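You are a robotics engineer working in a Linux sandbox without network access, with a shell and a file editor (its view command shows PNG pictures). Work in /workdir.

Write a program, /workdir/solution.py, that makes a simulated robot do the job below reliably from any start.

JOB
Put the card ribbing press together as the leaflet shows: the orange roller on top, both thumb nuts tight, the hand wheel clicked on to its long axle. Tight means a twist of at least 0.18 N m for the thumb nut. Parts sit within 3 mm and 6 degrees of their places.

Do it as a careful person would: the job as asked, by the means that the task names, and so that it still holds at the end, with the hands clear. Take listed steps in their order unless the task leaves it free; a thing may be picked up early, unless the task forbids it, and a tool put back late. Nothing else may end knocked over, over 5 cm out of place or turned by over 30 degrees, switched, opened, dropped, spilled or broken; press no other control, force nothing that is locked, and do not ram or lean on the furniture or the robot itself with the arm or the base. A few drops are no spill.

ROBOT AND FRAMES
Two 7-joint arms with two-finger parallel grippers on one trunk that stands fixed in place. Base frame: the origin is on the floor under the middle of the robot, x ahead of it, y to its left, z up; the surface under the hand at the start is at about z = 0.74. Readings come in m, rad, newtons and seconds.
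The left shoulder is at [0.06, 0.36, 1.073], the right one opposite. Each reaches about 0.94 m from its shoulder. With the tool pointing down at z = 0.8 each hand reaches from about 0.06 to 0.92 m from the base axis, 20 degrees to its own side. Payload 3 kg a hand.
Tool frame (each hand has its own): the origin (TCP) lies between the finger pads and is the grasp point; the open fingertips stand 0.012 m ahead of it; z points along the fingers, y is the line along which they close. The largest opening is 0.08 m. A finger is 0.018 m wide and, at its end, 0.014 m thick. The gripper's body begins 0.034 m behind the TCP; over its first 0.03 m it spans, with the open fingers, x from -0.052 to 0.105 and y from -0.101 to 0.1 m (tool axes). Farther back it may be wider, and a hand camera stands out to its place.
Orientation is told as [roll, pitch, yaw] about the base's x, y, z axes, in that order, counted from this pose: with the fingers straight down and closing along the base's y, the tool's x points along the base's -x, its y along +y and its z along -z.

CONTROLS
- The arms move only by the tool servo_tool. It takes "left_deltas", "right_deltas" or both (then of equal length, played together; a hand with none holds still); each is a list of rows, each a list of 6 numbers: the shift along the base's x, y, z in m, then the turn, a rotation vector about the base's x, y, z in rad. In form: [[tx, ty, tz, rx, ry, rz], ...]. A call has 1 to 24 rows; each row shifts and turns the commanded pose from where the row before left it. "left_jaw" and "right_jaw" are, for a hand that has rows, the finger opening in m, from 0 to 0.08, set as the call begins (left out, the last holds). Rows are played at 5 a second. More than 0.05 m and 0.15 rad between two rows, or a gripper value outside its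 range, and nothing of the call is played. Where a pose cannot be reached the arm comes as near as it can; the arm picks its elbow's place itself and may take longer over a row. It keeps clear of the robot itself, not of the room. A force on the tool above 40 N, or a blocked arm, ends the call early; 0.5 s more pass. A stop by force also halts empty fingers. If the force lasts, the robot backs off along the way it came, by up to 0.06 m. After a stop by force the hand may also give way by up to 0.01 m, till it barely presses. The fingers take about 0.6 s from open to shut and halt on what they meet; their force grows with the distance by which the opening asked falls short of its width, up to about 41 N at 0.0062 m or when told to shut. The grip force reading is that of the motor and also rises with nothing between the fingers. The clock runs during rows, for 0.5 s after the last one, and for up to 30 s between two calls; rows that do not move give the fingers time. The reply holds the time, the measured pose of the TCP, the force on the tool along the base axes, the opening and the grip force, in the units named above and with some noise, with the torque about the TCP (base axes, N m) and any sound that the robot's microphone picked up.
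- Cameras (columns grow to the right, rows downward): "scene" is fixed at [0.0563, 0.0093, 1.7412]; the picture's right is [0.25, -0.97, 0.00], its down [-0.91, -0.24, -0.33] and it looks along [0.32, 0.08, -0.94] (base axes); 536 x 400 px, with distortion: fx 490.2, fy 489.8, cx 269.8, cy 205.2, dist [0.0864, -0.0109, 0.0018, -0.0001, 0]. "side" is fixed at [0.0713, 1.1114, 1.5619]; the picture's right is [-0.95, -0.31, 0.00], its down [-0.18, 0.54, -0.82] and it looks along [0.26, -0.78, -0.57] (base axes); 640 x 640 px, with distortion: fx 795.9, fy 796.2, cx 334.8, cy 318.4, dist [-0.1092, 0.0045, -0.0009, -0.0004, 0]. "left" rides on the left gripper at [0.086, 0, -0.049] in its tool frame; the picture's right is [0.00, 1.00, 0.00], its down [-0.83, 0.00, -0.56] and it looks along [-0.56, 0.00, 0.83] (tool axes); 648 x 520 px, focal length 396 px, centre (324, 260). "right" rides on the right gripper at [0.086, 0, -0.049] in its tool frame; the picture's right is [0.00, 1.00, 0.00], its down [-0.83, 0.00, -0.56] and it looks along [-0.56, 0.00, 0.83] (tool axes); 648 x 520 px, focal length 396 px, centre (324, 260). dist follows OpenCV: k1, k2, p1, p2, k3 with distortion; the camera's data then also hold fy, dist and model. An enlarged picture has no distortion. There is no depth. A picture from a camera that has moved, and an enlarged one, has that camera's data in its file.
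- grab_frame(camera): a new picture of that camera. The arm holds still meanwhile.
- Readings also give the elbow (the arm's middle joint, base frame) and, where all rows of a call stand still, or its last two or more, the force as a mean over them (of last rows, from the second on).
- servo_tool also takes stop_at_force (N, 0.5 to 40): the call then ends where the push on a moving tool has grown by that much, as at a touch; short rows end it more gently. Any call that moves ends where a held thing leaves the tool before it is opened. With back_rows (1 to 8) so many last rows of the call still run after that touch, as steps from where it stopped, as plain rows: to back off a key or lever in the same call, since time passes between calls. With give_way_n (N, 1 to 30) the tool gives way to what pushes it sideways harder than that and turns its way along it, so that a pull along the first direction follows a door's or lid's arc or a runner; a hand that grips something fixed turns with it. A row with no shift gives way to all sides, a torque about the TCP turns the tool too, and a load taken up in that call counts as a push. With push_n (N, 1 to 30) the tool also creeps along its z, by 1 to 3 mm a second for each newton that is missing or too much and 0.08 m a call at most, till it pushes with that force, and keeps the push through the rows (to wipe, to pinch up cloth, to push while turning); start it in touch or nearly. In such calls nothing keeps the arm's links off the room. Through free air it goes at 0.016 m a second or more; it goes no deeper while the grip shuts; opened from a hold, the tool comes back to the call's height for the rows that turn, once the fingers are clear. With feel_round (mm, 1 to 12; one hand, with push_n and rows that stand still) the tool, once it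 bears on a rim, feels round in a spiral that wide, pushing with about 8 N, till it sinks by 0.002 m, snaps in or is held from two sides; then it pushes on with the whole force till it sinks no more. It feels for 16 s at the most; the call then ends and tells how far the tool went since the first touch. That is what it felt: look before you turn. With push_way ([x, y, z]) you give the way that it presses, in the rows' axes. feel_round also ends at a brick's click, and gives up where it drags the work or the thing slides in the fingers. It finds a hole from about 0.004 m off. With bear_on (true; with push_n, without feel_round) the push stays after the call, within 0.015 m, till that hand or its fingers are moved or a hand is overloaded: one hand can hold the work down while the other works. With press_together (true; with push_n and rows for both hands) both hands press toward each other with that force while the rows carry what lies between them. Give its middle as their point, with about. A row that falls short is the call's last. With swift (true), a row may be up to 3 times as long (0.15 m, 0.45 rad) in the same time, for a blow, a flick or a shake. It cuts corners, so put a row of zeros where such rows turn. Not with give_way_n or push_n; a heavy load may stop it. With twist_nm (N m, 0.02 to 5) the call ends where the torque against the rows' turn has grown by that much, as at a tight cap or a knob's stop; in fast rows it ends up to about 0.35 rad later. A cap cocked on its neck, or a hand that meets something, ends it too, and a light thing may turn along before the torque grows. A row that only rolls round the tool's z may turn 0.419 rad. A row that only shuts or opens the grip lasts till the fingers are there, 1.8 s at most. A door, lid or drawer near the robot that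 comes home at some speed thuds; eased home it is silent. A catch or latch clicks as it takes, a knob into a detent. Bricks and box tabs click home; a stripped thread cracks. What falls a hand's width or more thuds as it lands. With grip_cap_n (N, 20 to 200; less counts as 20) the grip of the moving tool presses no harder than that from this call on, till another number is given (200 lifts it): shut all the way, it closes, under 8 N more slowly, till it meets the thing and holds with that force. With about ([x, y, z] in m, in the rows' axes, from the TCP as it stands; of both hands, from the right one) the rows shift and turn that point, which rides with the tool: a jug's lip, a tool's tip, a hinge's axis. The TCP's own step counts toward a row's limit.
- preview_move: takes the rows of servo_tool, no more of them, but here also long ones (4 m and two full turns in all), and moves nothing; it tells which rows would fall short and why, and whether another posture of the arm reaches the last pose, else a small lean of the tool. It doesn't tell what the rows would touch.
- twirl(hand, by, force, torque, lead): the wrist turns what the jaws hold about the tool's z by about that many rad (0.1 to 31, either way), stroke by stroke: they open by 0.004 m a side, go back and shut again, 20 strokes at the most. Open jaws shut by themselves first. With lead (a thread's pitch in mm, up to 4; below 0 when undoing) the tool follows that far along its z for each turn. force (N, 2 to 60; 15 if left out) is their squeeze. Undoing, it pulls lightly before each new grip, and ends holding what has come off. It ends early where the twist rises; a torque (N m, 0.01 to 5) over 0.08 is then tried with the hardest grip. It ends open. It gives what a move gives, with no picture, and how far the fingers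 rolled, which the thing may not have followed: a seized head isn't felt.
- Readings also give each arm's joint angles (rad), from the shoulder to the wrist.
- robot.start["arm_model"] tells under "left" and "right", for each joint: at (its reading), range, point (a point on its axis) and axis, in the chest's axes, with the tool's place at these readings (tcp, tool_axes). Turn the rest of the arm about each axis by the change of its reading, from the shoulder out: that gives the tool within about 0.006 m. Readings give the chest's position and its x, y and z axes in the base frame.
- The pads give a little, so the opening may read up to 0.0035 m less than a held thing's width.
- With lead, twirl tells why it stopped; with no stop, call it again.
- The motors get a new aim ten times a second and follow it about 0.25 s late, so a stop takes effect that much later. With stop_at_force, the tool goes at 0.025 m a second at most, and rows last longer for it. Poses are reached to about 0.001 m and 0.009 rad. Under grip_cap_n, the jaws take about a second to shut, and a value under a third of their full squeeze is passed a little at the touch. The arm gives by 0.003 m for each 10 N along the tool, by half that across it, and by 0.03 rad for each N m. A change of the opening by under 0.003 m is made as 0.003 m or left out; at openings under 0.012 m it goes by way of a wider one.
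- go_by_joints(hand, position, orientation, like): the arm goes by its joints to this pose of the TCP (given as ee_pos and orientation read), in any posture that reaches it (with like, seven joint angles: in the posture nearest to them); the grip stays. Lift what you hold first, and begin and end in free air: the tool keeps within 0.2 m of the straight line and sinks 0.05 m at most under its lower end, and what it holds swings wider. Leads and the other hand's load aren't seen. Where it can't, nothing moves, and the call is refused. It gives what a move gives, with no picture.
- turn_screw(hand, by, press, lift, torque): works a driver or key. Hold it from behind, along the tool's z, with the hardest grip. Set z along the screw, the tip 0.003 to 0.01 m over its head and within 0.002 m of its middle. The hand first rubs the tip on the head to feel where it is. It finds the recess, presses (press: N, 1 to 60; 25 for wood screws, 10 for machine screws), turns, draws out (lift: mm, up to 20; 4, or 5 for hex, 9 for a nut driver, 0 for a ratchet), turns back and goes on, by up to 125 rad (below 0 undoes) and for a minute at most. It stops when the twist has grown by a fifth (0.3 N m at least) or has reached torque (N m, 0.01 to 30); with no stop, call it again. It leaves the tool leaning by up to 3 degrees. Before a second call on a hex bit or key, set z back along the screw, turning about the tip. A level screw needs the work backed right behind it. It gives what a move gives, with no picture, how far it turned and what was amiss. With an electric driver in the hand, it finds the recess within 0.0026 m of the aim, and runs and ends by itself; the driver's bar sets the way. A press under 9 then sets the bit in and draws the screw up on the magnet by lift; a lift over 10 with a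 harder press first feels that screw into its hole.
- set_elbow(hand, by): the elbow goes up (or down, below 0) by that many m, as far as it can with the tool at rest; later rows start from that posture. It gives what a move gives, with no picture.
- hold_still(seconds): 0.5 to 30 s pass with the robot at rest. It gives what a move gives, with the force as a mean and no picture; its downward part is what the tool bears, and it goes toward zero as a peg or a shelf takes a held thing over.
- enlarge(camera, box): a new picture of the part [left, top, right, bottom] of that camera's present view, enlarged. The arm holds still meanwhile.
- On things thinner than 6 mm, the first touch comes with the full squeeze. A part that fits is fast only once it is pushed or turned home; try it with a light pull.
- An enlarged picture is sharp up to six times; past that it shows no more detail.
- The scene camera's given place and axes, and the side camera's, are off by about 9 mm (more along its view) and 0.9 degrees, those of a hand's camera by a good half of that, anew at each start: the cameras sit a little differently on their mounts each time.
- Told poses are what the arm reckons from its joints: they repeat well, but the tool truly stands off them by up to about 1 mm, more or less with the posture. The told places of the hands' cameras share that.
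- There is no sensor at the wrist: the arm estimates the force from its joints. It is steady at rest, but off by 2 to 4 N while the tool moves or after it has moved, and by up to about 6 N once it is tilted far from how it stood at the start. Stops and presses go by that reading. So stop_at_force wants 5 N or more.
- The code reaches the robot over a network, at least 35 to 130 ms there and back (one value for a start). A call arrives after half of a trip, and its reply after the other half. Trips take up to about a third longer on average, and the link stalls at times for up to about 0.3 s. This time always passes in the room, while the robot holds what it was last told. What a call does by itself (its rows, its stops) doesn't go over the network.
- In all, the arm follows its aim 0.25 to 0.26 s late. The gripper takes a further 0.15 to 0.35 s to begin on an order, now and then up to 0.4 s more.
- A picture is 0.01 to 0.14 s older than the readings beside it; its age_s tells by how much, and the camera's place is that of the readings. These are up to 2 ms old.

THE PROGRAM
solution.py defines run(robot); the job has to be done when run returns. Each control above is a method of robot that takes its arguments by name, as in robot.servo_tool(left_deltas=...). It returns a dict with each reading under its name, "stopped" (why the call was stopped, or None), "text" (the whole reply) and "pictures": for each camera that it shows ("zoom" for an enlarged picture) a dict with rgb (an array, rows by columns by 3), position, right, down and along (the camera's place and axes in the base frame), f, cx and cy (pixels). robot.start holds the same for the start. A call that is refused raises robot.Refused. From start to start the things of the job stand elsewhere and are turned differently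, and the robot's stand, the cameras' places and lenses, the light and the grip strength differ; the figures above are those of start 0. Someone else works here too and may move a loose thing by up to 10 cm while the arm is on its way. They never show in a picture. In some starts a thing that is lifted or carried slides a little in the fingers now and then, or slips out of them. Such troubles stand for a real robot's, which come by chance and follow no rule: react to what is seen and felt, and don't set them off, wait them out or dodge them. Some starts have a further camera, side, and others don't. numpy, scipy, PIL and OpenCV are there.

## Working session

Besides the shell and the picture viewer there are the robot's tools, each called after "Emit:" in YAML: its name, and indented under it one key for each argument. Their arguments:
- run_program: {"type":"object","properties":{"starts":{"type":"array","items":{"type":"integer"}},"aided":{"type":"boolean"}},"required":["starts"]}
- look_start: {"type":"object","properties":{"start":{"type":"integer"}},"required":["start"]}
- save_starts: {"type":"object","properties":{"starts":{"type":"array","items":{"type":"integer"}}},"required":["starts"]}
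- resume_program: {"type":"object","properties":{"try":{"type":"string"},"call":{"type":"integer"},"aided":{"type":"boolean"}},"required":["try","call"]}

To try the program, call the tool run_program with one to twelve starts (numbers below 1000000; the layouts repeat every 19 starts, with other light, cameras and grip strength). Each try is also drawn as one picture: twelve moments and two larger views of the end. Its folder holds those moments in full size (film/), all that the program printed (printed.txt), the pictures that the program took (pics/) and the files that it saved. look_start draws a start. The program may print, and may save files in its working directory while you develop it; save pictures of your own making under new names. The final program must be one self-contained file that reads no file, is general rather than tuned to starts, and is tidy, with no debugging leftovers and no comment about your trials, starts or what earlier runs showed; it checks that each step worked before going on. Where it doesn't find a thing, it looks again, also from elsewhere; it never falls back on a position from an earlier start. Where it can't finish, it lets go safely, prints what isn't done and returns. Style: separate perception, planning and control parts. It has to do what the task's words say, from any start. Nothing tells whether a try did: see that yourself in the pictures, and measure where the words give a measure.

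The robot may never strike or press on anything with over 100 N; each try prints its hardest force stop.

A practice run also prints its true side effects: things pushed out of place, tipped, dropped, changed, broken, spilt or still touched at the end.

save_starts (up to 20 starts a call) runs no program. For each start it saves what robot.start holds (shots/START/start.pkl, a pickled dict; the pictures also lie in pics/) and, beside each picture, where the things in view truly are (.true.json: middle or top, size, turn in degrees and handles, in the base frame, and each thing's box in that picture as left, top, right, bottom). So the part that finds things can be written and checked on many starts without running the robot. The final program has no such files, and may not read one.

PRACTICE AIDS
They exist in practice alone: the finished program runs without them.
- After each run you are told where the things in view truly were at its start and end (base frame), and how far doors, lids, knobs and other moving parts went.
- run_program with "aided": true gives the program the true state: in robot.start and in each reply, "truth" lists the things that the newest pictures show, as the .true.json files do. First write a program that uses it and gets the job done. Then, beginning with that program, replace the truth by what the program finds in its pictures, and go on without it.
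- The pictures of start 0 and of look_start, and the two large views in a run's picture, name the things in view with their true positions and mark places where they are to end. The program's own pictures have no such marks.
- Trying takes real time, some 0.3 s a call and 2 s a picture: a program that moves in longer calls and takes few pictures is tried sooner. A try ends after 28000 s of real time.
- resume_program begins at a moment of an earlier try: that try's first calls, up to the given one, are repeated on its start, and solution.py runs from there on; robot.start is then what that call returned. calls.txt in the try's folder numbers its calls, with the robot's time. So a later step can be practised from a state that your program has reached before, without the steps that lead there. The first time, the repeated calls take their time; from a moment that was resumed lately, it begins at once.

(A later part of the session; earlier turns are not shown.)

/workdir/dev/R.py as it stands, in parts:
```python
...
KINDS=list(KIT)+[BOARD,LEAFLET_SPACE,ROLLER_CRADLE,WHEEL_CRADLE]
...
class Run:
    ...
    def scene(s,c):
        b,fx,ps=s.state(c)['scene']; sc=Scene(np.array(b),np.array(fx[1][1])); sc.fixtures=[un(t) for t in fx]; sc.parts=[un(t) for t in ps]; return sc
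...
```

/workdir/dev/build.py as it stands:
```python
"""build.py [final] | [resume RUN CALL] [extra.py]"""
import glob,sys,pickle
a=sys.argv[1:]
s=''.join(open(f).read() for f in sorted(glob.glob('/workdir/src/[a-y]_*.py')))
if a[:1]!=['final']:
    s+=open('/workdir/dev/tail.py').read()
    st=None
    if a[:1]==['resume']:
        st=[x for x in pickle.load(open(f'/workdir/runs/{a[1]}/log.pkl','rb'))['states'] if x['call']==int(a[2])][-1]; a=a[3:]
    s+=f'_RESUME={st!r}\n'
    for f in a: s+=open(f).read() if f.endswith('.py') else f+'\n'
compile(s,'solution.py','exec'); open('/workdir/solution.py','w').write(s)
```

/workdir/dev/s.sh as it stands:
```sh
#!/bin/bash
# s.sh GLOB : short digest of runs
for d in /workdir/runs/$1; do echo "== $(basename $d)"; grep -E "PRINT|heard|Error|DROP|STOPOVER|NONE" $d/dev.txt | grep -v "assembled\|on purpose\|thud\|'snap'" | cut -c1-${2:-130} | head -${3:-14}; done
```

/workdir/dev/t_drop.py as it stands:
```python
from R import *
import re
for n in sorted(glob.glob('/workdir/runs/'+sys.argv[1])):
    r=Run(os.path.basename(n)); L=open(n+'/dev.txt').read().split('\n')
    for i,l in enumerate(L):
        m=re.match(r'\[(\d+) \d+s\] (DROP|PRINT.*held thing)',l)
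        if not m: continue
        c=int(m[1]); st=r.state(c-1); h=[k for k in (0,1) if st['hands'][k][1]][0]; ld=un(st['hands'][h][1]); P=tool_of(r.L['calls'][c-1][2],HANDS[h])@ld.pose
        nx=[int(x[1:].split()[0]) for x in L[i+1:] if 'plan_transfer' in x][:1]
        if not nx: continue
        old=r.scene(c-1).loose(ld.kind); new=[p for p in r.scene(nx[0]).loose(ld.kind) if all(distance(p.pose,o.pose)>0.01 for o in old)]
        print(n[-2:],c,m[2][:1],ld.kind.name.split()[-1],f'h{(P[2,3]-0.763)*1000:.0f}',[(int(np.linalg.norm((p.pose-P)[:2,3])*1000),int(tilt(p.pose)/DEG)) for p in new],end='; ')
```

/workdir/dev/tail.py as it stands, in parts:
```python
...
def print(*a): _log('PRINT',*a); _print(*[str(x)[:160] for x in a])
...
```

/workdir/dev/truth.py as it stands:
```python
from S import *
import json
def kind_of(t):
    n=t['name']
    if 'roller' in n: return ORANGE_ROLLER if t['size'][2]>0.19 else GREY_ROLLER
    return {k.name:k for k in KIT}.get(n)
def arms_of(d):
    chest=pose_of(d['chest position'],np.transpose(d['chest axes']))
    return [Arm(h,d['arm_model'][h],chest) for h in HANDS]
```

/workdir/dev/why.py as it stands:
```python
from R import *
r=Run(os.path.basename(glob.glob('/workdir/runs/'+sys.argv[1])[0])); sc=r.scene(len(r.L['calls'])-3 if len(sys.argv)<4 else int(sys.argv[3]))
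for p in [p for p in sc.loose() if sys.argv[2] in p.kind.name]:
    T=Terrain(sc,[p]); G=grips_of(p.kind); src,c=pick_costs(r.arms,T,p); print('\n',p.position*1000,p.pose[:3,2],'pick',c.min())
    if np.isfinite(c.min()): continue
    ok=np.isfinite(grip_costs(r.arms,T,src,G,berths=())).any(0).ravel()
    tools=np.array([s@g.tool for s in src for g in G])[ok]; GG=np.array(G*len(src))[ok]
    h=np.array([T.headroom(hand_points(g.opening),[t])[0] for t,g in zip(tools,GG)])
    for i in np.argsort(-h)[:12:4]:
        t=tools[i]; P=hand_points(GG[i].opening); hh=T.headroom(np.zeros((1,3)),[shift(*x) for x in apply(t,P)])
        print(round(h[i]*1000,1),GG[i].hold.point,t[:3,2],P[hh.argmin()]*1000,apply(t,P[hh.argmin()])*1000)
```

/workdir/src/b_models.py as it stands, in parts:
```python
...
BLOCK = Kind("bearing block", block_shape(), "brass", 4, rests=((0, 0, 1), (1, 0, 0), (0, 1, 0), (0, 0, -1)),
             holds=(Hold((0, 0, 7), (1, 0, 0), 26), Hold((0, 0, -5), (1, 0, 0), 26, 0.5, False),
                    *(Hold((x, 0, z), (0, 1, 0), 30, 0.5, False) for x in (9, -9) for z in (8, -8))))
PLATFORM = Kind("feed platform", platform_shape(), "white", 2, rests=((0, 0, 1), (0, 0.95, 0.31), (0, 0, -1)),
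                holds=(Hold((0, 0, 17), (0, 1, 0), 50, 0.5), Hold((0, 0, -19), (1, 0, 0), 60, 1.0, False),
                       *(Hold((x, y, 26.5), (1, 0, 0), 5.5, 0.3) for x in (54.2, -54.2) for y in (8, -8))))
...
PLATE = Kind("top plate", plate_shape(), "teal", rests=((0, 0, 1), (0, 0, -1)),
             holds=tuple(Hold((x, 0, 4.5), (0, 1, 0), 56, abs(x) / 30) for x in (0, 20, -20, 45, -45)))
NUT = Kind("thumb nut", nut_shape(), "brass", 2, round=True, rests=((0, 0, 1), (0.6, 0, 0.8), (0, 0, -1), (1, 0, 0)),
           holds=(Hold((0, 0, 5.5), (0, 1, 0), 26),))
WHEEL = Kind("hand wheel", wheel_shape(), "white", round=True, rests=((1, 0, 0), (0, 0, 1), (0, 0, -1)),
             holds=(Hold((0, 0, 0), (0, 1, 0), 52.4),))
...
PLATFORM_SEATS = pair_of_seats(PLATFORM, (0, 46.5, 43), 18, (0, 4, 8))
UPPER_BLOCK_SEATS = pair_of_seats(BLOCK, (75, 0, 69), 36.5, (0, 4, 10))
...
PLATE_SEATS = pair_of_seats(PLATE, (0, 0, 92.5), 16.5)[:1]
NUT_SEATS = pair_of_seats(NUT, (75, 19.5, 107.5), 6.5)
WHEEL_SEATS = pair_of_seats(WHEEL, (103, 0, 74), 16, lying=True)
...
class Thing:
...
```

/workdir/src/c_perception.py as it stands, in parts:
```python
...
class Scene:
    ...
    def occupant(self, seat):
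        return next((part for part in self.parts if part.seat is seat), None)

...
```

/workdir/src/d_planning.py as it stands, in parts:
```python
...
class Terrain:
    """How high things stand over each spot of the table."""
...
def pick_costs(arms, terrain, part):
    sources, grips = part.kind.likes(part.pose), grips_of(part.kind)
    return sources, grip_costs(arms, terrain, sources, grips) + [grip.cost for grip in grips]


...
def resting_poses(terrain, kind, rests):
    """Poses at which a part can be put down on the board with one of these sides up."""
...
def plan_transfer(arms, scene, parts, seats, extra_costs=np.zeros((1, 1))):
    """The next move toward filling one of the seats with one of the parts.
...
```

```bash
cd /workdir/dev && grep -E "^\[(1[12][0-9]|13[01]) " ../runs/016_start53/dev.txt | cut -c1-150; python why.py '016*53' grey 131; python why.py '016*52' plate 466
```

```text
[110 167s] DROP grey roller 15 23 [492.46  46.15 843.08]
[111 168s] PRINT Setback: dropped on purpose
[112 169s] set_jaw right 0.0 16.3N 
[119 185s] find_frame frame m=0.66 n=1094 d=0.4/0.1 err [-0.9  0.8  0.7] t0/0 
[119 185s] find_frame frame m=0.66 n=1095 d=0.6/0.0 err [-1.   1.   0.6] t0/0 
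[120 185s] identify top plate m=0.85 at [419.   2. 756.] tilt 0 err [-1.   0.6  0.2] t0/0 
[121 185s] identify feed platform m=0.96 at [620. 307. 776.] tilt 1 err [-1.   0.6 -0.7] t1/0 
[122 185s] identify grey roller m=0.59 at [460.  27. 763.] tilt 90 err [-1.   0.5  0. ] t90/90 
[123 185s] identify hand wheel m=0.26 at [ 313. -139.  766.] tilt 81 err [-238.2  188.7   -9.8] t81/90 
[124 185s] identify feed platform m=0.27 at [385. 621. 779.] tilt 37 err [-236.5  314.9    1.9] t37/0 
[125 185s] identify bearing block m=0.86 at [475. 402. 762.] tilt 1 err [-0.9  1.1 -1. ] t1/0 
[126 185s] identify bearing block m=0.77 at [609. 128. 762.] tilt 0 err [-0.3  1.  -1.2] t0/0 
[127 185s] identify thumb nut m=0.88 at [351. -37. 755.] tilt 0 err [-0.8  0.1  0. ] t0/0 
[128 185s] identify thumb nut m=0.80 at [ 416. -175.  755.] tilt 1 err [-0.5  0.7  0.2] t1/0 
[129 185s] identify orange roller m=0.46 at [ 465. -268.  763.] tilt 89 err [-0.8  0.8 -1.3] t89/90 
[130 185s] identify feed platform m=0.70 at [ 594. -240.  778.] tilt 4 err [-1.8  1.5  1.1] t4/0 
[131 185s] identify hand wheel m=0.82 at [ 550. -328.  775.] tilt 89 err [-0.5  0.2 -0.5] t89/90 
[131 185s] plan_transfer NONE (5s)
[131 185s] PRINT Setback: there is no way to take the part

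 [459.98  26.51 763.05] [-0.09  1.   -0.  ] pick inf
-1.3 (0, 0, 0) [-0.26 -0.02 -0.97] [-6.  19.5 12.2] [439.33  30.65 763.07]
-1.3 (0, 0, 0) [-0.26 -0.02 -0.97] [-6.  19.5 12.2] [439.33  30.65 763.07]
-2.7 (0, 0, -10) [-0.27  0.23 -0.93] [ -6.  -19.5  12.2] [440.84  10.26 761.75]

 [548.56 -86.8  755.58] [-0.01  0.    1.  ] pick inf
-43.8 (-45, 0, 4.5) [-0.24 -0.07 -0.97] [  8.8  -45.43   4.71] [502.05 -52.26 759.67]
-45.9 (-45, 0, 4.5) [-0.24 -0.07 -0.97] [-8.8  45.43  6.86] [501.52 -52.41 757.6 ]
-47.2 (-45, 0, 4.5) [ 0.01 -0.   -1.  ] [10. 54. -6.] [481.3  -48.94 772.6 ]
```

```bash
cd /workdir/dev && grep -E "^\[(45[1-9]|46[0-6]) " ../runs/016_start52/dev.txt | cut -c1-130; python o.py '016*53' p118 p119 016_start52 p458 p459
```

```text
[451 787s] PRINT Setback: dropped on purpose
[452 788s] set_jaw left 0.0 34.6N 
[457 801s] find_frame frame m=0.53 n=630 d=1.3/0.0 err [0.8 0.3 0.7] t0/0 
[457 801s] find_frame frame m=0.51 n=587 d=0.7/0.1 err [-0.7  0.2  0.5] t0/0 
[458 801s] identify top plate m=0.87 at [549. -87. 756.] tilt 0 err [ 0.6  1.2 -0.4] t0/0 
[459 801s] identify hand wheel m=0.15 at [440.   9. 823.] tilt 110 err [-65.  339.2  47.4] t110/90 
[460 801s] identify hand wheel m=0.13 at [272. 336. 768.] tilt 75 err [-233.5  665.9   -8. ] t75/90 
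[461 801s] identify hand wheel m=0.11 at [267.  19. 766.] tilt 83 err [-238.4  348.8   -9.7] t83/90 
[462 801s] identify hand wheel m=0.27 at [ 774. -206.  769.] tilt 69 err [268.9 124.2  -7.4] t69/90 
[463 801s] identify hand wheel m=0.13 at [408. 614. 766.] tilt 94 err [-97.2 943.7  -9.8] t94/90 
[464 801s] identify thumb nut m=0.86 at [349.  67. 755.] tilt 0 err [0.6 1.3 0.4] t0/0 
[465 801s] identify thumb nut m=0.89 at [ 591. -150.  755.] tilt 0 err [0.3 1.5 0.3] t0/0 
[466 801s] identify hand wheel m=0.63 at [527. -39. 776.] tilt 77 err [ 22.4 291.4   0.3] t77/90 
[466 801s] plan_transfer NONE (3s)
[466 801s] PRINT Setback: there is no way to take the part
```

View /workdir/view/m.png

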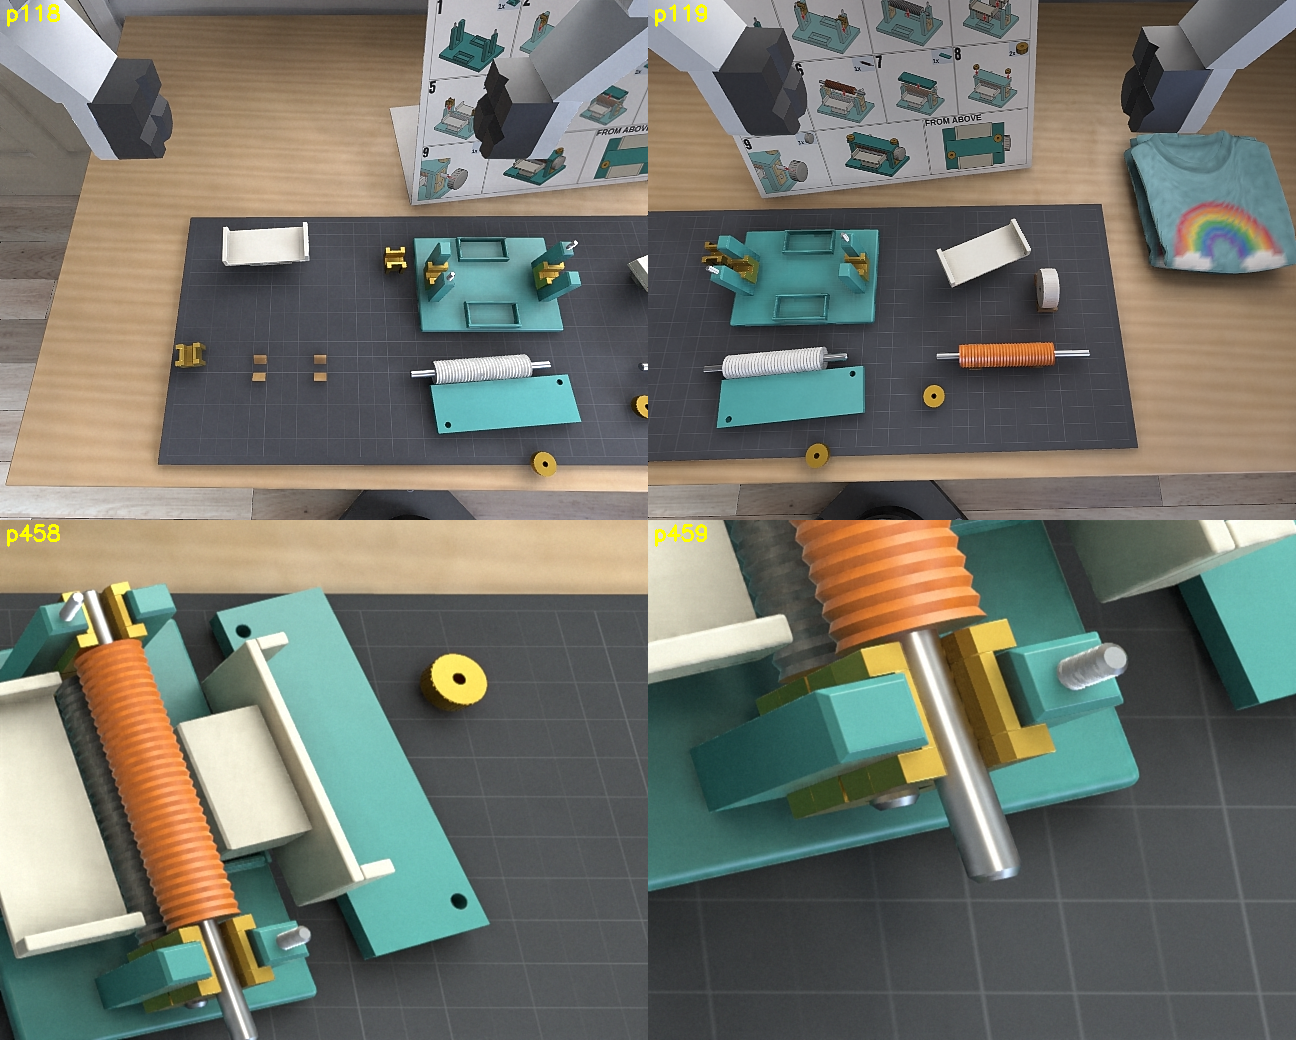

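```bash
cd /workdir && python dev/build.py && tail -2 solution.py
```

```text
_EXPERIMENT=None
_RESUME=None
```

Emit:
run_program:
  starts: [57,58,59,60,61,62,63,64,65,66]

```text
start 57: the program ran to its end; ended at 919 s after 364 calls; force stops 0; side effects: none; picture: runs/017_start57/film.png
truly, at the start (base frame, m): press frame middle [0.484, 0.109, 0.802], turned -89.0 degrees; bearing block middle [0.569, 0.462, 0.763], turned 138.0 degrees; bearing block middle [0.277, 0.354, 0.763], turned 74.0 degrees; bearing block middle [0.582, 0.236, 0.763], turned -116.0 degrees; bearing block middle [0.272, 0.304, 0.763], turned 58.0 degrees; ribbed roller middle [0.364, 0.377, 0.765], turned 0.0 degrees; ribbed roller middle [0.374, -0.172, 0.765], turned 6.0 degrees; feed platform middle [0.456, 0.443, 0.777], turned -16.0 degrees; feed platform middle [0.587, -0.173, 0.777], turned 17.0 degrees; top plate middle [0.352, 0.037, 0.756], turned 89.0 degrees; thumb nut middle [0.362, 0.251, 0.755], turned 39.0 degrees; thumb nut middle [0.277, 0.097, 0.755], turned -108.0 degrees; hand wheel middle [0.46, -0.222, 0.776], turned -92.0 degrees; ribbing press leaflet middle [0.765, 0.145, 0.873], turned -87.0 degrees; folded teal t-shirt middle [0.596, -0.482, 0.771], turned -89.0 degrees; black project board middle [0.424, 0.108, 0.751], turned -89.0 degrees
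truly, at the end (base frame, m): press frame middle [0.483, 0.108, 0.802], turned -89.0 degrees; bearing block middle [0.483, 0.183, 0.787], turned 91.0 degrees; bearing block middle [0.482, 0.183, 0.817], turned 91.0 degrees; bearing block middle [0.484, 0.033, 0.787], turned -90.0 degrees; bearing block middle [0.484, 0.034, 0.817], turned 91.0 degrees; ribbed roller middle [0.483, 0.109, 0.792], turned 1.0 degrees; ribbed roller middle [0.483, 0.099, 0.822], turned -179.0 degrees; feed platform middle [0.436, 0.107, 0.791], turned -90.0 degrees; feed platform middle [0.53, 0.108, 0.791], turned 91.0 degrees; top plate middle [0.484, 0.109, 0.84], turned 91.0 degrees; thumb nut middle [0.368, 0.165, 0.755], turned -171.0 degrees; thumb nut middle [0.503, 0.033, 0.855], turned -150.0 degrees; hand wheel middle [0.46, -0.222, 0.776], turned -159.0 degrees
Setback: the bearing block has slipped
Setback: stopped in row 18 (right hand): the held thing left the tool
Setback: stopped in row 10 (right hand): the held thing left the tool
Setback: there is no way to take the part
Setback: there is no way to take the part
Setback: there is no way to take the part
Setback: there is no way to take the part
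Setback: there is no way to take the part
Setback: there is no way to take the part
Not finished. Still to be fitted: hand wheel, thumb nut

start 58: the program ran to its end; ended at 1139 s after 363 calls; force stops 0; side effects: none; picture: runs/017_start58/film.png
truly, at the start (base frame, m): press frame middle [0.6, -0.016, 0.802], turned -6.0 degrees; bearing block middle [0.551, -0.144, 0.763], turned -126.0 degrees; bearing block middle [0.424, 0.124, 0.763], turned -29.0 degrees; bearing block middle [0.397, 0.242, 0.763], turned -76.0 degrees; bearing block middle [0.559, 0.107, 0.763], turned -138.0 degrees; ribbed roller middle [0.465, 0.267, 0.765], turned -1.0 degrees; ribbed roller middle [0.457, -0.282, 0.765], turned 5.0 degrees; feed platform middle [0.625, 0.382, 0.777], turned -27.0 degrees; feed platform middle [0.671, -0.383, 0.777], turned 35.0 degrees; top plate middle [0.426, -0.003, 0.756], turned -91.0 degrees; thumb nut middle [0.409, -0.133, 0.755], turned 95.0 degrees; thumb nut middle [0.592, -0.216, 0.755], turned -44.0 degrees; hand wheel middle [0.541, -0.335, 0.776], turned -91.0 degrees; black project board middle [0.516, -0.004, 0.751], turned -91.0 degrees; ribbing press leaflet middle [0.852, 0.006, 0.873], turned -100.0 degrees; folded teal t-shirt middle [0.696, -0.582, 0.771], turned -89.0 degrees
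truly, at the end (base frame, m): press frame middle [0.6, -0.016, 0.802], turned -6.0 degrees; bearing block middle [0.675, -0.023, 0.787], turned 175.0 degrees; bearing block middle [0.526, -0.008, 0.787], turned -5.0 degrees; bearing block middle [0.526, -0.008, 0.817], turned -6.0 degrees; bearing block middle [0.675, -0.023, 0.817], turned 174.0 degrees; ribbed roller middle [0.601, -0.015, 0.792], turned -95.0 degrees; ribbed roller middle [0.59, -0.014, 0.822], turned -96.0 degrees; feed platform middle [0.595, -0.062, 0.791], turned 174.0 degrees; feed platform middle [0.605, 0.031, 0.791], turned 174.0 degrees; top plate middle [0.6, -0.016, 0.84], turned 174.0 degrees; thumb nut middle [0.677, -0.004, 0.855], turned 103.0 degrees; thumb nut middle [0.524, -0.028, 0.855], turned -27.0 degrees; hand wheel middle [0.496, -0.005, 0.822], turned -96.0 degrees
Setback: the hand wheel has slid too far in the fingers
The press is assembled.

start 59: the program ran to its end; ended at 1061 s after 397 calls; force stops 0; side effects: none; picture: runs/017_start59/film.png
truly, at the start (base frame, m): press frame middle [0.542, 0.114, 0.802], turned -89.0 degrees; bearing block middle [0.354, 0.445, 0.763], turned -30.0 degrees; bearing block middle [0.608, 0.388, 0.763], turned -112.0 degrees; bearing block middle [0.458, 0.523, 0.763], turned -171.0 degrees; bearing block middle [0.5, 0.345, 0.763], turned -106.0 degrees; ribbed roller middle [0.424, 0.383, 0.765], turned -3.0 degrees; ribbed roller middle [0.429, -0.166, 0.765], turned 4.0 degrees; feed platform middle [0.6, 0.493, 0.777], turned -18.0 degrees; feed platform middle [0.551, -0.059, 0.777], turned 140.0 degrees; top plate middle [0.33, 0.273, 0.756], turned 73.0 degrees; thumb nut middle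 [0.643, 0.332, 0.755], turned 96.0 degrees; thumb nut middle [0.363, -0.067, 0.755], turned -21.0 degrees; hand wheel middle [0.514, -0.216, 0.776], turned -93.0 degrees; black project board middle [0.482, 0.113, 0.751], turned -89.0 degrees; ribbing press leaflet middle [0.793, 0.158, 0.873], turned -85.0 degrees; folded teal t-shirt middle [0.645, -0.482, 0.771], turned -89.0 degrees
truly, at the end (base frame, m): press frame middle [0.541, 0.114, 0.802], turned -89.0 degrees; bearing block middle [0.541, 0.039, 0.817], turned 91.0 degrees; bearing block middle [0.54, 0.189, 0.787], turned -89.0 degrees; bearing block middle [0.54, 0.19, 0.817], turned 91.0 degrees; bearing block middle [0.542, 0.039, 0.787], turned -89.0 degrees; ribbed roller middle [0.541, 0.114, 0.792], turned 1.0 degrees; ribbed roller middle [0.54, 0.104, 0.822], turned 1.0 degrees; feed platform middle [0.494, 0.114, 0.791], turned -90.0 degrees; feed platform middle [0.587, 0.114, 0.791], turned 91.0 degrees; top plate middle [0.541, 0.114, 0.84], turned 90.0 degrees; thumb nut middle [0.52, 0.189, 0.855], turned 67.0 degrees; thumb nut middle [0.561, 0.039, 0.855], turned -10.0 degrees; hand wheel middle [0.541, 0.01, 0.822], turned 1.0 degrees
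Setback: the grey roller has slid too far in the fingers
Setback: stopped in row 14 (left hand): the held thing left the tool
Setback: stopped in row 9 (left hand): the held thing left the tool
The press is assembled.

start 60: the program ran to its end; ended at 853 s after 292 calls; force stops 0; side effects: none; picture: runs/017_start60/film.png
truly, at the start (base frame, m): press frame middle [0.636, 0.051, 0.802], turned 73.0 degrees; bearing block middle [0.454, 0.126, 0.763], turned 48.0 degrees; bearing block middle [0.833, 0.344, 0.755], turned -26.0 degrees; bearing block middle [0.446, 0.261, 0.763], turned 17.0 degrees; bearing block middle [0.73, 0.246, 0.763], turned 170.0 degrees; ribbed roller middle [0.52, 0.27, 0.765], turned -3.0 degrees; ribbed roller middle [0.52, -0.279, 0.765], turned 4.0 degrees; feed platform middle [0.675, 0.421, 0.777], turned 81.0 degrees; feed platform middle [0.636, -0.412, 0.777], turned -178.0 degrees; top plate middle [0.485, 0.0, 0.756], turned -90.0 degrees; thumb nut middle [0.423, -0.037, 0.755], turned -97.0 degrees; thumb nut middle [0.645, -0.231, 0.755], turned -158.0 degrees; hand wheel middle [0.605, -0.33, 0.776], turned -91.0 degrees; black project board middle [0.575, 0.0, 0.751], turned -90.0 degrees; folded teal t-shirt middle [0.746, -0.582, 0.771], turned -89.0 degrees; ribbing press leaflet middle [0.906, -0.017, 0.873], turned -89.0 degrees
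truly, at the end (base frame, m): press frame middle [0.636, 0.051, 0.802], turned 73.0 degrees; bearing block middle [0.613, -0.021, 0.817], turned -107.0 degrees; bearing block middle [0.658, 0.123, 0.787], turned -107.0 degrees; bearing block middle [0.614, -0.02, 0.787], turned -107.0 degrees; bearing block middle [0.657, 0.124, 0.817], turned -107.0 degrees; ribbed roller middle [0.636, 0.051, 0.792], turned 163.0 degrees; ribbed roller middle [0.633, 0.044, 0.822], turned 163.0 degrees; feed platform middle [0.68, 0.037, 0.791], turned 73.0 degrees; feed platform middle [0.59, 0.065, 0.791], turned -108.0 degrees; top plate middle [0.635, 0.052, 0.84], turned -107.0 degrees; thumb nut middle [0.639, 0.129, 0.855], turned -82.0 degrees; thumb nut middle [0.632, -0.026, 0.855], turned -157.0 degrees; hand wheel middle [0.605, -0.047, 0.822], turned -17.0 degrees
The press is assembled.

start 61: the program ran to its end; ended at 968 s after 306 calls; force stops 0; side effects: none; picture: runs/017_start61/film.png
truly, at the start (base frame, m): press frame middle [0.598, -0.054, 0.802], turned 87.0 degrees; bearing block middle [0.716, 0.367, 0.763], turned 15.0 degrees; bearing block middle [0.557, 0.145, 0.763], turned 159.0 degrees; bearing block middle [0.553, 0.346, 0.763], turned 168.0 degrees; bearing block middle [0.648, 0.335, 0.763], turned -173.0 degrees; ribbed roller middle [0.507, 0.276, 0.765], turned 2.0 degrees; ribbed roller middle [0.519, -0.273, 0.765], turned 7.0 degrees; feed platform middle [0.679, 0.215, 0.777], turned 74.0 degrees; feed platform middle [0.755, -0.354, 0.776], turned -39.0 degrees; top plate middle [0.461, 0.057, 0.756], turned 88.0 degrees; thumb nut middle [0.462, 0.206, 0.755], turned -123.0 degrees; thumb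 nut middle [0.432, -0.251, 0.755], turned -113.0 degrees; hand wheel middle [0.605, -0.322, 0.776], turned -91.0 degrees; black project board middle [0.568, 0.007, 0.751], turned -89.0 degrees; ribbing press leaflet middle [0.906, 0.051, 0.873], turned -89.0 degrees
truly, at the end (base frame, m): press frame middle [0.598, -0.054, 0.802], turned 88.0 degrees; bearing block middle [0.601, 0.021, 0.787], turned 87.0 degrees; bearing block middle [0.595, -0.129, 0.787], turned 87.0 degrees; bearing block middle [0.594, -0.129, 0.817], turned 88.0 degrees; bearing block middle [0.6, 0.021, 0.817], turned -92.0 degrees; ribbed roller middle [0.597, -0.054, 0.792], turned -3.0 degrees; ribbed roller middle [0.597, -0.063, 0.822], turned 178.0 degrees; feed platform middle [0.645, -0.056, 0.791], turned 88.0 degrees; feed platform middle [0.551, -0.052, 0.791], turned -92.0 degrees; top plate middle [0.599, -0.055, 0.84], turned 88.0 degrees; thumb nut middle [0.581, 0.022, 0.855], turned -152.0 degrees; thumb nut middle [0.614, -0.13, 0.855], turned -100.0 degrees; hand wheel middle [0.593, -0.157, 0.822], turned 177.0 degrees
The press is assembled.

start 62: the program ran to its end; ended at 1071 s after 361 calls; force stops 0; side effects: none; picture: runs/017_start62/film.png
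truly, at the start (base frame, m): press frame middle [0.556, 0.056, 0.802], turned -2.0 degrees; bearing block middle [0.394, 0.25, 0.763], turned 170.0 degrees; bearing block middle [0.571, 0.543, 0.76], turned -13.0 degrees; bearing block middle [0.442, 0.234, 0.763], turned 136.0 degrees; bearing block middle [0.275, 0.159, 0.753], turned 161.0 degrees; ribbed roller middle [0.42, 0.37, 0.765], turned 1.0 degrees; ribbed roller middle [0.42, -0.179, 0.765], turned 6.0 degrees; feed platform middle [0.345, 0.367, 0.777], turned -115.0 degrees; feed platform middle [0.519, -0.153, 0.777], turned -167.0 degrees; top plate middle [0.389, 0.052, 0.756], turned 86.0 degrees; thumb nut middle [0.502, 0.472, 0.755], turned -90.0 degrees; thumb nut middle [0.312, -0.103, 0.755], turned 179.0 degrees; hand wheel middle [0.505, -0.23, 0.776], turned -92.0 degrees; ribbing press leaflet middle [0.792, 0.155, 0.873], turned -92.0 degrees; black project board middle [0.475, 0.1, 0.751], turned -90.0 degrees; folded teal t-shirt middle [0.646, -0.482, 0.771], turned -89.0 degrees
truly, at the end (base frame, m): press frame middle [0.556, 0.057, 0.802], turned -2.0 degrees; bearing block middle [0.48, 0.06, 0.817], turned 178.0 degrees; bearing block middle [0.481, 0.06, 0.787], turned 178.0 degrees; bearing block middle [0.631, 0.053, 0.787], turned -3.0 degrees; bearing block middle [0.631, 0.054, 0.817], turned 178.0 degrees; ribbed roller middle [0.555, 0.056, 0.792], turned 88.0 degrees; ribbed roller middle [0.546, 0.057, 0.822], turned -92.0 degrees; feed platform middle [0.558, 0.103, 0.791], turned -3.0 degrees; feed platform middle [0.553, 0.01, 0.791], turned 177.0 degrees; top plate middle [0.555, 0.057, 0.84], turned 177.0 degrees; thumb nut middle [0.631, 0.073, 0.855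], turned -152.0 degrees; thumb nut middle [0.48, 0.04, 0.855], turned 179.0 degrees; hand wheel middle [0.452, 0.061, 0.822], turned 88.0 degrees
The press is assembled.

start 63: the program ran to its end; ended at 1118 s after 335 calls; force stops 0; side effects: none; picture: runs/017_start63/film.png
truly, at the start (base frame, m): press frame middle [0.642, 0.052, 0.802], turned -110.0 degrees; bearing block middle [0.455, 0.229, 0.763], turned 115.0 degrees; bearing block middle [0.459, 0.424, 0.763], turned 31.0 degrees; bearing block middle [0.448, 0.115, 0.763], turned -70.0 degrees; bearing block middle [0.642, 0.564, 0.753], turned 42.0 degrees; ribbed roller middle [0.513, 0.375, 0.765], turned 1.0 degrees; ribbed roller middle [0.506, -0.174, 0.765], turned 7.0 degrees; feed platform middle [0.703, 0.443, 0.777], turned -56.0 degrees; feed platform middle [0.426, -0.226, 0.777], turned -86.0 degrees; top plate middle [0.425, -0.037, 0.756], turned 105.0 degrees; thumb nut middle [0.592, 0.398, 0.755], turned -53.0 degrees; thumb nut middle [0.663, -0.229, 0.755], turned -97.0 degrees; hand wheel middle [0.59, -0.226, 0.776], turned -92.0 degrees; black project board middle [0.564, 0.104, 0.751], turned -91.0 degrees; folded teal t-shirt middle [0.746, -0.482, 0.771], turned -89.0 degrees; folded teal t-shirt middle [0.749, -0.478, 0.75], turned -91.0 degrees
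truly, at the end (base frame, m): press frame middle [0.641, 0.052, 0.802], turned -110.0 degrees; bearing block middle [0.616, -0.018, 0.787], turned 70.0 degrees; bearing block middle [0.615, -0.019, 0.817], turned -110.0 degrees; bearing block middle [0.667, 0.122, 0.787], turned -110.0 degrees; bearing block middle [0.667, 0.123, 0.817], turned 70.0 degrees; ribbed roller middle [0.641, 0.052, 0.792], turned -20.0 degrees; ribbed roller middle [0.638, 0.044, 0.822], turned -20.0 degrees; feed platform middle [0.685, 0.036, 0.791], turned -110.0 degrees; feed platform middle [0.597, 0.068, 0.791], turned -110.0 degrees; top plate middle [0.641, 0.052, 0.84], turned 70.0 degrees; thumb nut middle [0.649, 0.129, 0.855], turned -92.0 degrees; thumb nut middle [0.634, -0.025, 0.855], turned -87.0 degrees; hand wheel middle [0.606, -0.045, 0.822], turned 160.0 degrees
The press is assembled.

start 64: the program ran to its end; ended at 949 s after 302 calls; force stops 0; side effects: none; picture: runs/017_start64/film.png
truly, at the start (base frame, m): press frame middle [0.729, -0.084, 0.802], turned -97.0 degrees; bearing block middle [0.608, 0.145, 0.763], turned 135.0 degrees; bearing block middle [0.518, 0.327, 0.763], turned 19.0 degrees; bearing block middle [0.713, 0.13, 0.763], turned 157.0 degrees; bearing block middle [0.532, 0.132, 0.763], turned -179.0 degrees; ribbed roller middle [0.574, 0.282, 0.765], turned 3.0 degrees; ribbed roller middle [0.575, -0.267, 0.765], turned 9.0 degrees; feed platform middle [0.766, 0.378, 0.777], turned -121.0 degrees; feed platform middle [0.756, -0.265, 0.777], turned 113.0 degrees; top plate middle [0.49, -0.226, 0.756], turned -69.0 degrees; thumb nut middle [0.642, 0.301, 0.755], turned 116.0 degrees; thumb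 nut middle [0.657, -0.384, 0.755], turned -21.0 degrees; hand wheel middle [0.66, -0.318, 0.776], turned -91.0 degrees; black project board middle [0.629, 0.012, 0.751], turned -90.0 degrees; ribbing press leaflet middle [0.967, -0.027, 0.873], turned -79.0 degrees
truly, at the end (base frame, m): press frame middle [0.729, -0.084, 0.802], turned -97.0 degrees; bearing block middle [0.721, -0.159, 0.787], turned 84.0 degrees; bearing block middle [0.72, -0.159, 0.817], turned -97.0 degrees; bearing block middle [0.738, -0.009, 0.817], turned 83.0 degrees; bearing block middle [0.738, -0.01, 0.787], turned 84.0 degrees; ribbed roller middle [0.73, -0.084, 0.792], turned -7.0 degrees; ribbed roller middle [0.728, -0.091, 0.822], turned 174.0 degrees; feed platform middle [0.682, -0.078, 0.791], turned -97.0 degrees; feed platform middle [0.776, -0.09, 0.791], turned 83.0 degrees; top plate middle [0.729, -0.083, 0.84], turned 83.0 degrees; thumb nut middle [0.719, -0.007, 0.855], turned -45.0 degrees; thumb nut middle [0.74, -0.161, 0.855], turned 44.0 degrees; hand wheel middle [0.717, -0.185, 0.822], turned -6.0 degrees
The press is assembled.

start 65: the program ran to its end; ended at 1068 s after 394 calls; force stops 0; side effects: none; picture: runs/017_start65/film.png
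truly, at the start (base frame, m): press frame middle [0.702, -0.114, 0.802], turned -101.0 degrees; bearing block middle [0.756, 0.13, 0.763], turned -140.0 degrees; bearing block middle [0.496, 0.198, 0.763], turned 12.0 degrees; bearing block middle [0.471, -0.024, 0.763], turned -138.0 degrees; bearing block middle [0.498, 0.049, 0.763], turned -103.0 degrees; ribbed roller middle [0.57, 0.22, 0.765], turned 2.0 degrees; ribbed roller middle [0.57, -0.329, 0.765], turned 8.0 degrees; feed platform middle [0.741, 0.323, 0.777], turned -155.0 degrees; feed platform middle [0.741, -0.311, 0.777], turned 159.0 degrees; top plate middle [0.513, -0.123, 0.753], turned -178.0 degrees; thumb nut middle [0.446, -0.196, 0.749], turned -109.0 degrees; thumb nut middle [0.635, -0.296, 0.755], turned 94.0 degrees; hand wheel middle [0.655, -0.38, 0.776], turned -92.0 degrees; black project board middle [0.625, -0.05, 0.751], turned -90.0 degrees
truly, at the end (base frame, m): press frame middle [0.702, -0.114, 0.802], turned -101.0 degrees; bearing block middle [0.715, -0.039, 0.817], turned -101.0 degrees; bearing block middle [0.688, -0.188, 0.787], turned -101.0 degrees; bearing block middle [0.715, -0.039, 0.787], turned -101.0 degrees; bearing block middle [0.687, -0.187, 0.817], turned -101.0 degrees; ribbed roller middle [0.702, -0.114, 0.792], turned -10.0 degrees; ribbed roller middle [0.699, -0.123, 0.822], turned -11.0 degrees; feed platform middle [0.656, -0.104, 0.791], turned -101.0 degrees; feed platform middle [0.748, -0.122, 0.791], turned 79.0 degrees; top plate middle [0.702, -0.114, 0.84], turned -101.0 degrees; thumb nut middle [0.696, -0.036, 0.855], turned -172.0 degrees; thumb nut middle [0.707, -0.191, 0.855], turned 41.0 degrees; hand wheel middle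 [0.682, -0.216, 0.822], turned 169.0 degrees
Setback: the feed platform is not where it was
Setback: the top plate does not go in
The press is assembled.

start 66: the program ran to its end; ended at 1025 s after 360 calls; force stops 0; side effects: none; picture: runs/017_start66/film.png
truly, at the start (base frame, m): press frame middle [0.537, 0.156, 0.802], turned -89.0 degrees; bearing block middle [0.48, 0.497, 0.763], turned 31.0 degrees; bearing block middle [0.477, 0.444, 0.763], turned -150.0 degrees; bearing block middle [0.341, 0.24, 0.763], turned -55.0 degrees; bearing block middle [0.354, 0.377, 0.763], turned -60.0 degrees; ribbed roller middle [0.42, 0.425, 0.765], turned -1.0 degrees; ribbed roller middle [0.425, -0.124, 0.765], turned 6.0 degrees; feed platform middle [0.633, 0.456, 0.777], turned -61.0 degrees; feed platform middle [0.508, -0.019, 0.777], turned -88.0 degrees; top plate middle [0.391, 0.09, 0.756], turned 105.0 degrees; thumb nut middle [0.54, 0.311, 0.755], turned 58.0 degrees; thumb nut middle [0.33, -0.062, 0.755], turned -138.0 degrees; hand wheel middle [0.51, -0.174, 0.776], turned -93.0 degrees; black project board middle [0.477, 0.156, 0.751], turned -89.0 degrees; ribbing press leaflet middle [0.813, 0.117, 0.873], turned -86.0 degrees
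truly, at the end (base frame, m): press frame middle [0.536, 0.156, 0.802], turned -90.0 degrees; bearing block middle [0.536, 0.231, 0.787], turned 90.0 degrees; bearing block middle [0.536, 0.231, 0.817], turned -90.0 degrees; bearing block middle [0.537, 0.081, 0.787], turned -90.0 degrees; bearing block middle [0.537, 0.08, 0.817], turned -89.0 degrees; ribbed roller middle [0.536, 0.156, 0.792], turned 0.0 degrees; ribbed roller middle [0.536, 0.147, 0.822], turned 0.0 degrees; feed platform middle [0.583, 0.155, 0.791], turned -90.0 degrees; feed platform middle [0.489, 0.155, 0.791], turned -90.0 degrees; top plate middle [0.536, 0.155, 0.84], turned 90.0 degrees; thumb nut middle [0.556, 0.081, 0.855], turned 89.0 degrees; thumb nut middle [0.516, 0.23, 0.855], turned -127.0 degrees; hand wheel middle [0.537, 0.052, 0.822], turned 180.0 degrees
Setback: stopped in row 11 (left hand): the held thing left the tool
Setback: stopped in row 5 (left hand): the held thing left the tool
The press is assembled.
```

```bash
cd /workdir/dev; ./s.sh '017*57' 130 8; grep -n "held thing" ../runs/017_start57/dev.txt | tail -1; awk '/held thing/{n++} n>=4' ../runs/017_start57/dev.txt | head -24 | cut -c1-140
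```

```text
== 017_start57
[63 99s] PRINT Setback: the bearing block has slipped
[184 303s] plan_transfer hand wheel 4.1 left hold (0, 0, 0) gc 0.0 tilt 1 0 slide 0 STOPOVER (4s)
[231 417s] PRINT Setback: stopped in row 18 (right hand): the held thing left the tool
[277 696s] plan_transfer thumb nut 2.5 left hold (0, 0, 5.5) gc 0.0 tilt 15 15 slide 0 STOPOVER 
[306 760s] PRINT Setback: stopped in row 10 (right hand): the held thing left the tool
[317 776s] plan_transfer NONE (10s)
[317 776s] PRINT Setback: there is no way to take the part
[326 801s] plan_transfer NONE (10s)
222:[306 760s] PRINT Setback: stopped in row 10 (right hand): the held thing left the tool
[306 760s]   stopped: stopped in row 10 (right hand): the held thing left the tool; the commanded pose is now the measured one
[306 760s] PRINT Setback: stopped in row 10 (right hand): the held thing left the tool
[307 761s] set_jaw right 0.0 25.1N 
[313 776s] find_frame frame m=0.56 n=336 d=1.3/0.1  
[313 776s] find_frame frame m=0.69 n=304 d=1.1/0.1  
[314 776s] identify hand wheel m=0.34 at [212. 439. 766.] tilt 90  
[315 776s] identify thumb nut m=0.45 at [366. 166. 757.] tilt 2  
[316 776s] identify hand wheel m=0.62 at [ 461. -222.  776.] tilt 89  
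[317 776s] identify thumb nut m=0.90 at [368. 166. 755.] tilt 180  
[317 776s] plan_transfer NONE (10s)
[317 776s] PRINT Setback: there is no way to take the part
[322 801s] find_frame frame m=0.60 n=340 d=2.2/0.4  
[322 801s] find_frame frame m=0.70 n=308 d=0.3/0.1  
[323 801s] identify hand wheel m=0.31 at [211. 497. 766.] tilt 94  
[324 801s] identify thumb nut m=0.43 at [366. 166. 755.] tilt 1  
[325 801s] identify hand wheel m=0.68 at [ 461. -222.  776.] tilt 89  
[326 801s] identify thumb nut m=0.91 at [368. 166. 755.] tilt 180  
[326 801s] plan_transfer NONE (10s)
[326 801s] PRINT Setback: there is no way to take the part
[331 825s] find_frame frame m=0.53 n=339 d=2.4/0.1  
[331 825s] find_frame frame m=0.72 n=329 d=0.2/0.0  
[332 825s] identify hand wheel m=0.31 at [212. 440. 766.] tilt 90  
[333 825s] identify thumb nut m=0.45 at [367. 166. 755.] tilt 1  
[334 825s] identify hand wheel m=0.64 at [ 461. -222.  776.] tilt 89  
```

```bash
cd /workdir/dev && python t_drop.py '017*' 2>&1 | tail -3; echo; cat > t_rest.py <<'E'
from R import *
import time
r=Run('017_start61'); 
steps=dict(block=(BLOCK,UPPER_BLOCK_SEATS),platform=(PLATFORM,PLATFORM_SEATS),plate=(PLATE,PLATE_SEATS),nut=(NUT,NUT_SEATS),wheel=(WHEEL,WHEEL_SEATS))
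for nm,(kind,seats) in steps.items():
    c=[s['call'] for s in r.L['states'] if any(h[1] and KINDS[h[1][0]] is kind for h in s['hands'])][-1]
    sc=r.scene(c); free=[s for s in seats if not sc.occupant(s)]
    # stable faces
    H=ConvexHull(kind.shape.corners)
    for rest in list(kind.rests)+dict(platform=[(1,0,0),(0.82,0,0.56),(0,1,0)],plate=[(0,1,0)]).get(nm,[]):
        p=Thing(kind,resting_poses(Terrain(sc),kind,[rest])[1]); sc.parts.append(p); t0=time.time()
        t=plan_transfer(r.arms,sc,[p],free); print(nm,rest,round(t.cost,1),bool(t.seat),'pick',round(pick_costs(r.arms,Terrain(sc,[p]),p)[1].min(),1),round(time.time()-t0)); sc.parts.remove(p)
E
python t_rest.py; sed -n 1,110p ../src/a_geometry.py
```

```text
57 231 P nut h86 [(25, 0)]; 57 306 P nut h142 [(48, 179)]; 59 149 P platform h42 [(29, 2)]; 59 215 P block h34 [(21, 0)]; 66 96 P platform h44 [(31, 0)]; 66 125 P platform h39 [(3, 0)]; 
block (0, 0, 1) 0.0 True pick 0.0 1
block (1, 0, 0) 7.3 False pick 0.5 4
block (0, 1, 0) 4.7 False pick 0.0 14
block (0, 0, -1) 10.4 False pick 0.5 14
platform (0, 0, 1) 0.3 True pick 0.3 1
platform (0, 0.95, 0.31) 4.0 False pick 0.3 4
platform (0, 0, -1) 12.2 False pick 1.0 10
platform (1, 0, 0) inf False pick inf 10
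platform (0.82, 0, 0.56) 3.8 False pick 0.6 4
platform (0, 1, 0) 4.3 False pick 0.3 10
plate (0, 0, 1) 0.0 True pick 0.0 1
plate (0, 0, -1) inf False pick inf 3
plate (0, 1, 0) inf False pick inf 3
nut (0, 0, 1) 0.0 True pick 0.0 1
nut (0.6, 0, 0.8) 0.8 True pick 0.0 0
nut (0, 0, -1) inf False pick inf 7
nut (1, 0, 0) 3.6 False pick 0.0 7
wheel (1, 0, 0) 0.7 True pick 0.0 0
wheel (0, 0, 1) 3.2 True pick 0.0 0
wheel (0, 0, -1) 5.6 False pick 0.0 3
"""Assembles the card ribbing press with two arms.

The file has five parts: geometry, the models of the kit, perception, planning and control.
Lengths are in metres unless marked as millimetres. A pose is a 4 x 4 matrix.
"""
import contextlib
import copy
import itertools
from dataclasses import dataclass
from functools import lru_cache

import cv2
import numpy as np
from scipy.linalg import block_diag
from scipy.spatial import ConvexHull, cKDTree
from scipy.spatial.distance import cdist
from scipy.spatial.transform import Rotation

MM = 0.001
DEG = np.pi / 180
HANDS = ("left", "right")


# ======================================================================================
# Geometry
# ======================================================================================

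def unit(v):
    v = np.asarray(v, float)
    return v / np.maximum(np.linalg.norm(v, axis=-1, keepdims=True), 1e-12)


def pose_of(position=(0, 0, 0), rotation=np.eye(3)):
    pose = np.eye(4)
    pose[:3, :3] = rotation
    pose[:3, 3] = position
    return pose


def shift(x=0.0, y=0.0, z=0.0):
    return pose_of((x, y, z))


def turn(x=0.0, y=0.0, z=0.0):
    return pose_of(rotation=cv2.Rodrigues(np.array([x, y, z], float))[0])


def nudge(six):
    """The pose given by a shift and a rotation vector."""
    return shift(*six[:3]) @ turn(*six[3:])


def nudges(*values):
    """All poses that combine these values of the three shifts and the three turns."""
    six = np.stack(np.meshgrid(*values), axis=-1).reshape(-1, 6)
    poses = np.tile(np.eye(4), (len(six), 1, 1))
    poses[:, :3, 3], poses[:, :3, :3] = six[:, :3], Rotation.from_rotvec(six[:, 3:]).as_matrix()
    return poses


def either_way(reach, step):
    return np.arange(-round(reach / step), round(reach / step) + 1) * step


def rotvec(rotation):
    return Rotation.from_matrix(rotation[:3, :3]).as_rotvec()


def as_six(pose):
    return np.r_[pose[:3, 3], rotvec(pose)]


def inverse(pose):
    return pose_of(-pose[:3, :3].T @ pose[:3, 3], pose[:3, :3].T)


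def apply(pose, points):
    return np.asarray(points) @ pose[:3, :3].T + pose[:3, 3]


def distance(a, b):
    return float(np.linalg.norm(a[:3, 3] - b[:3, 3]))


def angle(a, b):
    return float(np.arccos(np.clip((np.sum(a[:3, :3] * b[:3, :3]) - 1) / 2, -1, 1)))


def tilt(pose):
    return float(np.arccos(np.clip(pose[2, 2], -1, 1)))


def swing(a, b):
    """The least rotation that takes the direction a to the direction b."""
    axis = np.cross(a, b)
    by = np.arctan2(np.linalg.norm(axis), np.dot(a, b))
    if np.linalg.norm(axis) < 1e-9:
        axis = np.cross(a, np.eye(3)[np.argmin(np.abs(a))])
    return turn(*(unit(axis) * by))


def raised(pose, by):
    return shift(z=by) @ pose


def blend(a, b, share):
    """The pose that lies this share of the way from a to b."""
    rotation = turn(*(share * rotvec(b @ inverse(a)))) @ a
    return pose_of(a[:3, 3] + share * (b[:3, 3] - a[:3, 3]), rotation[:3, :3])
```

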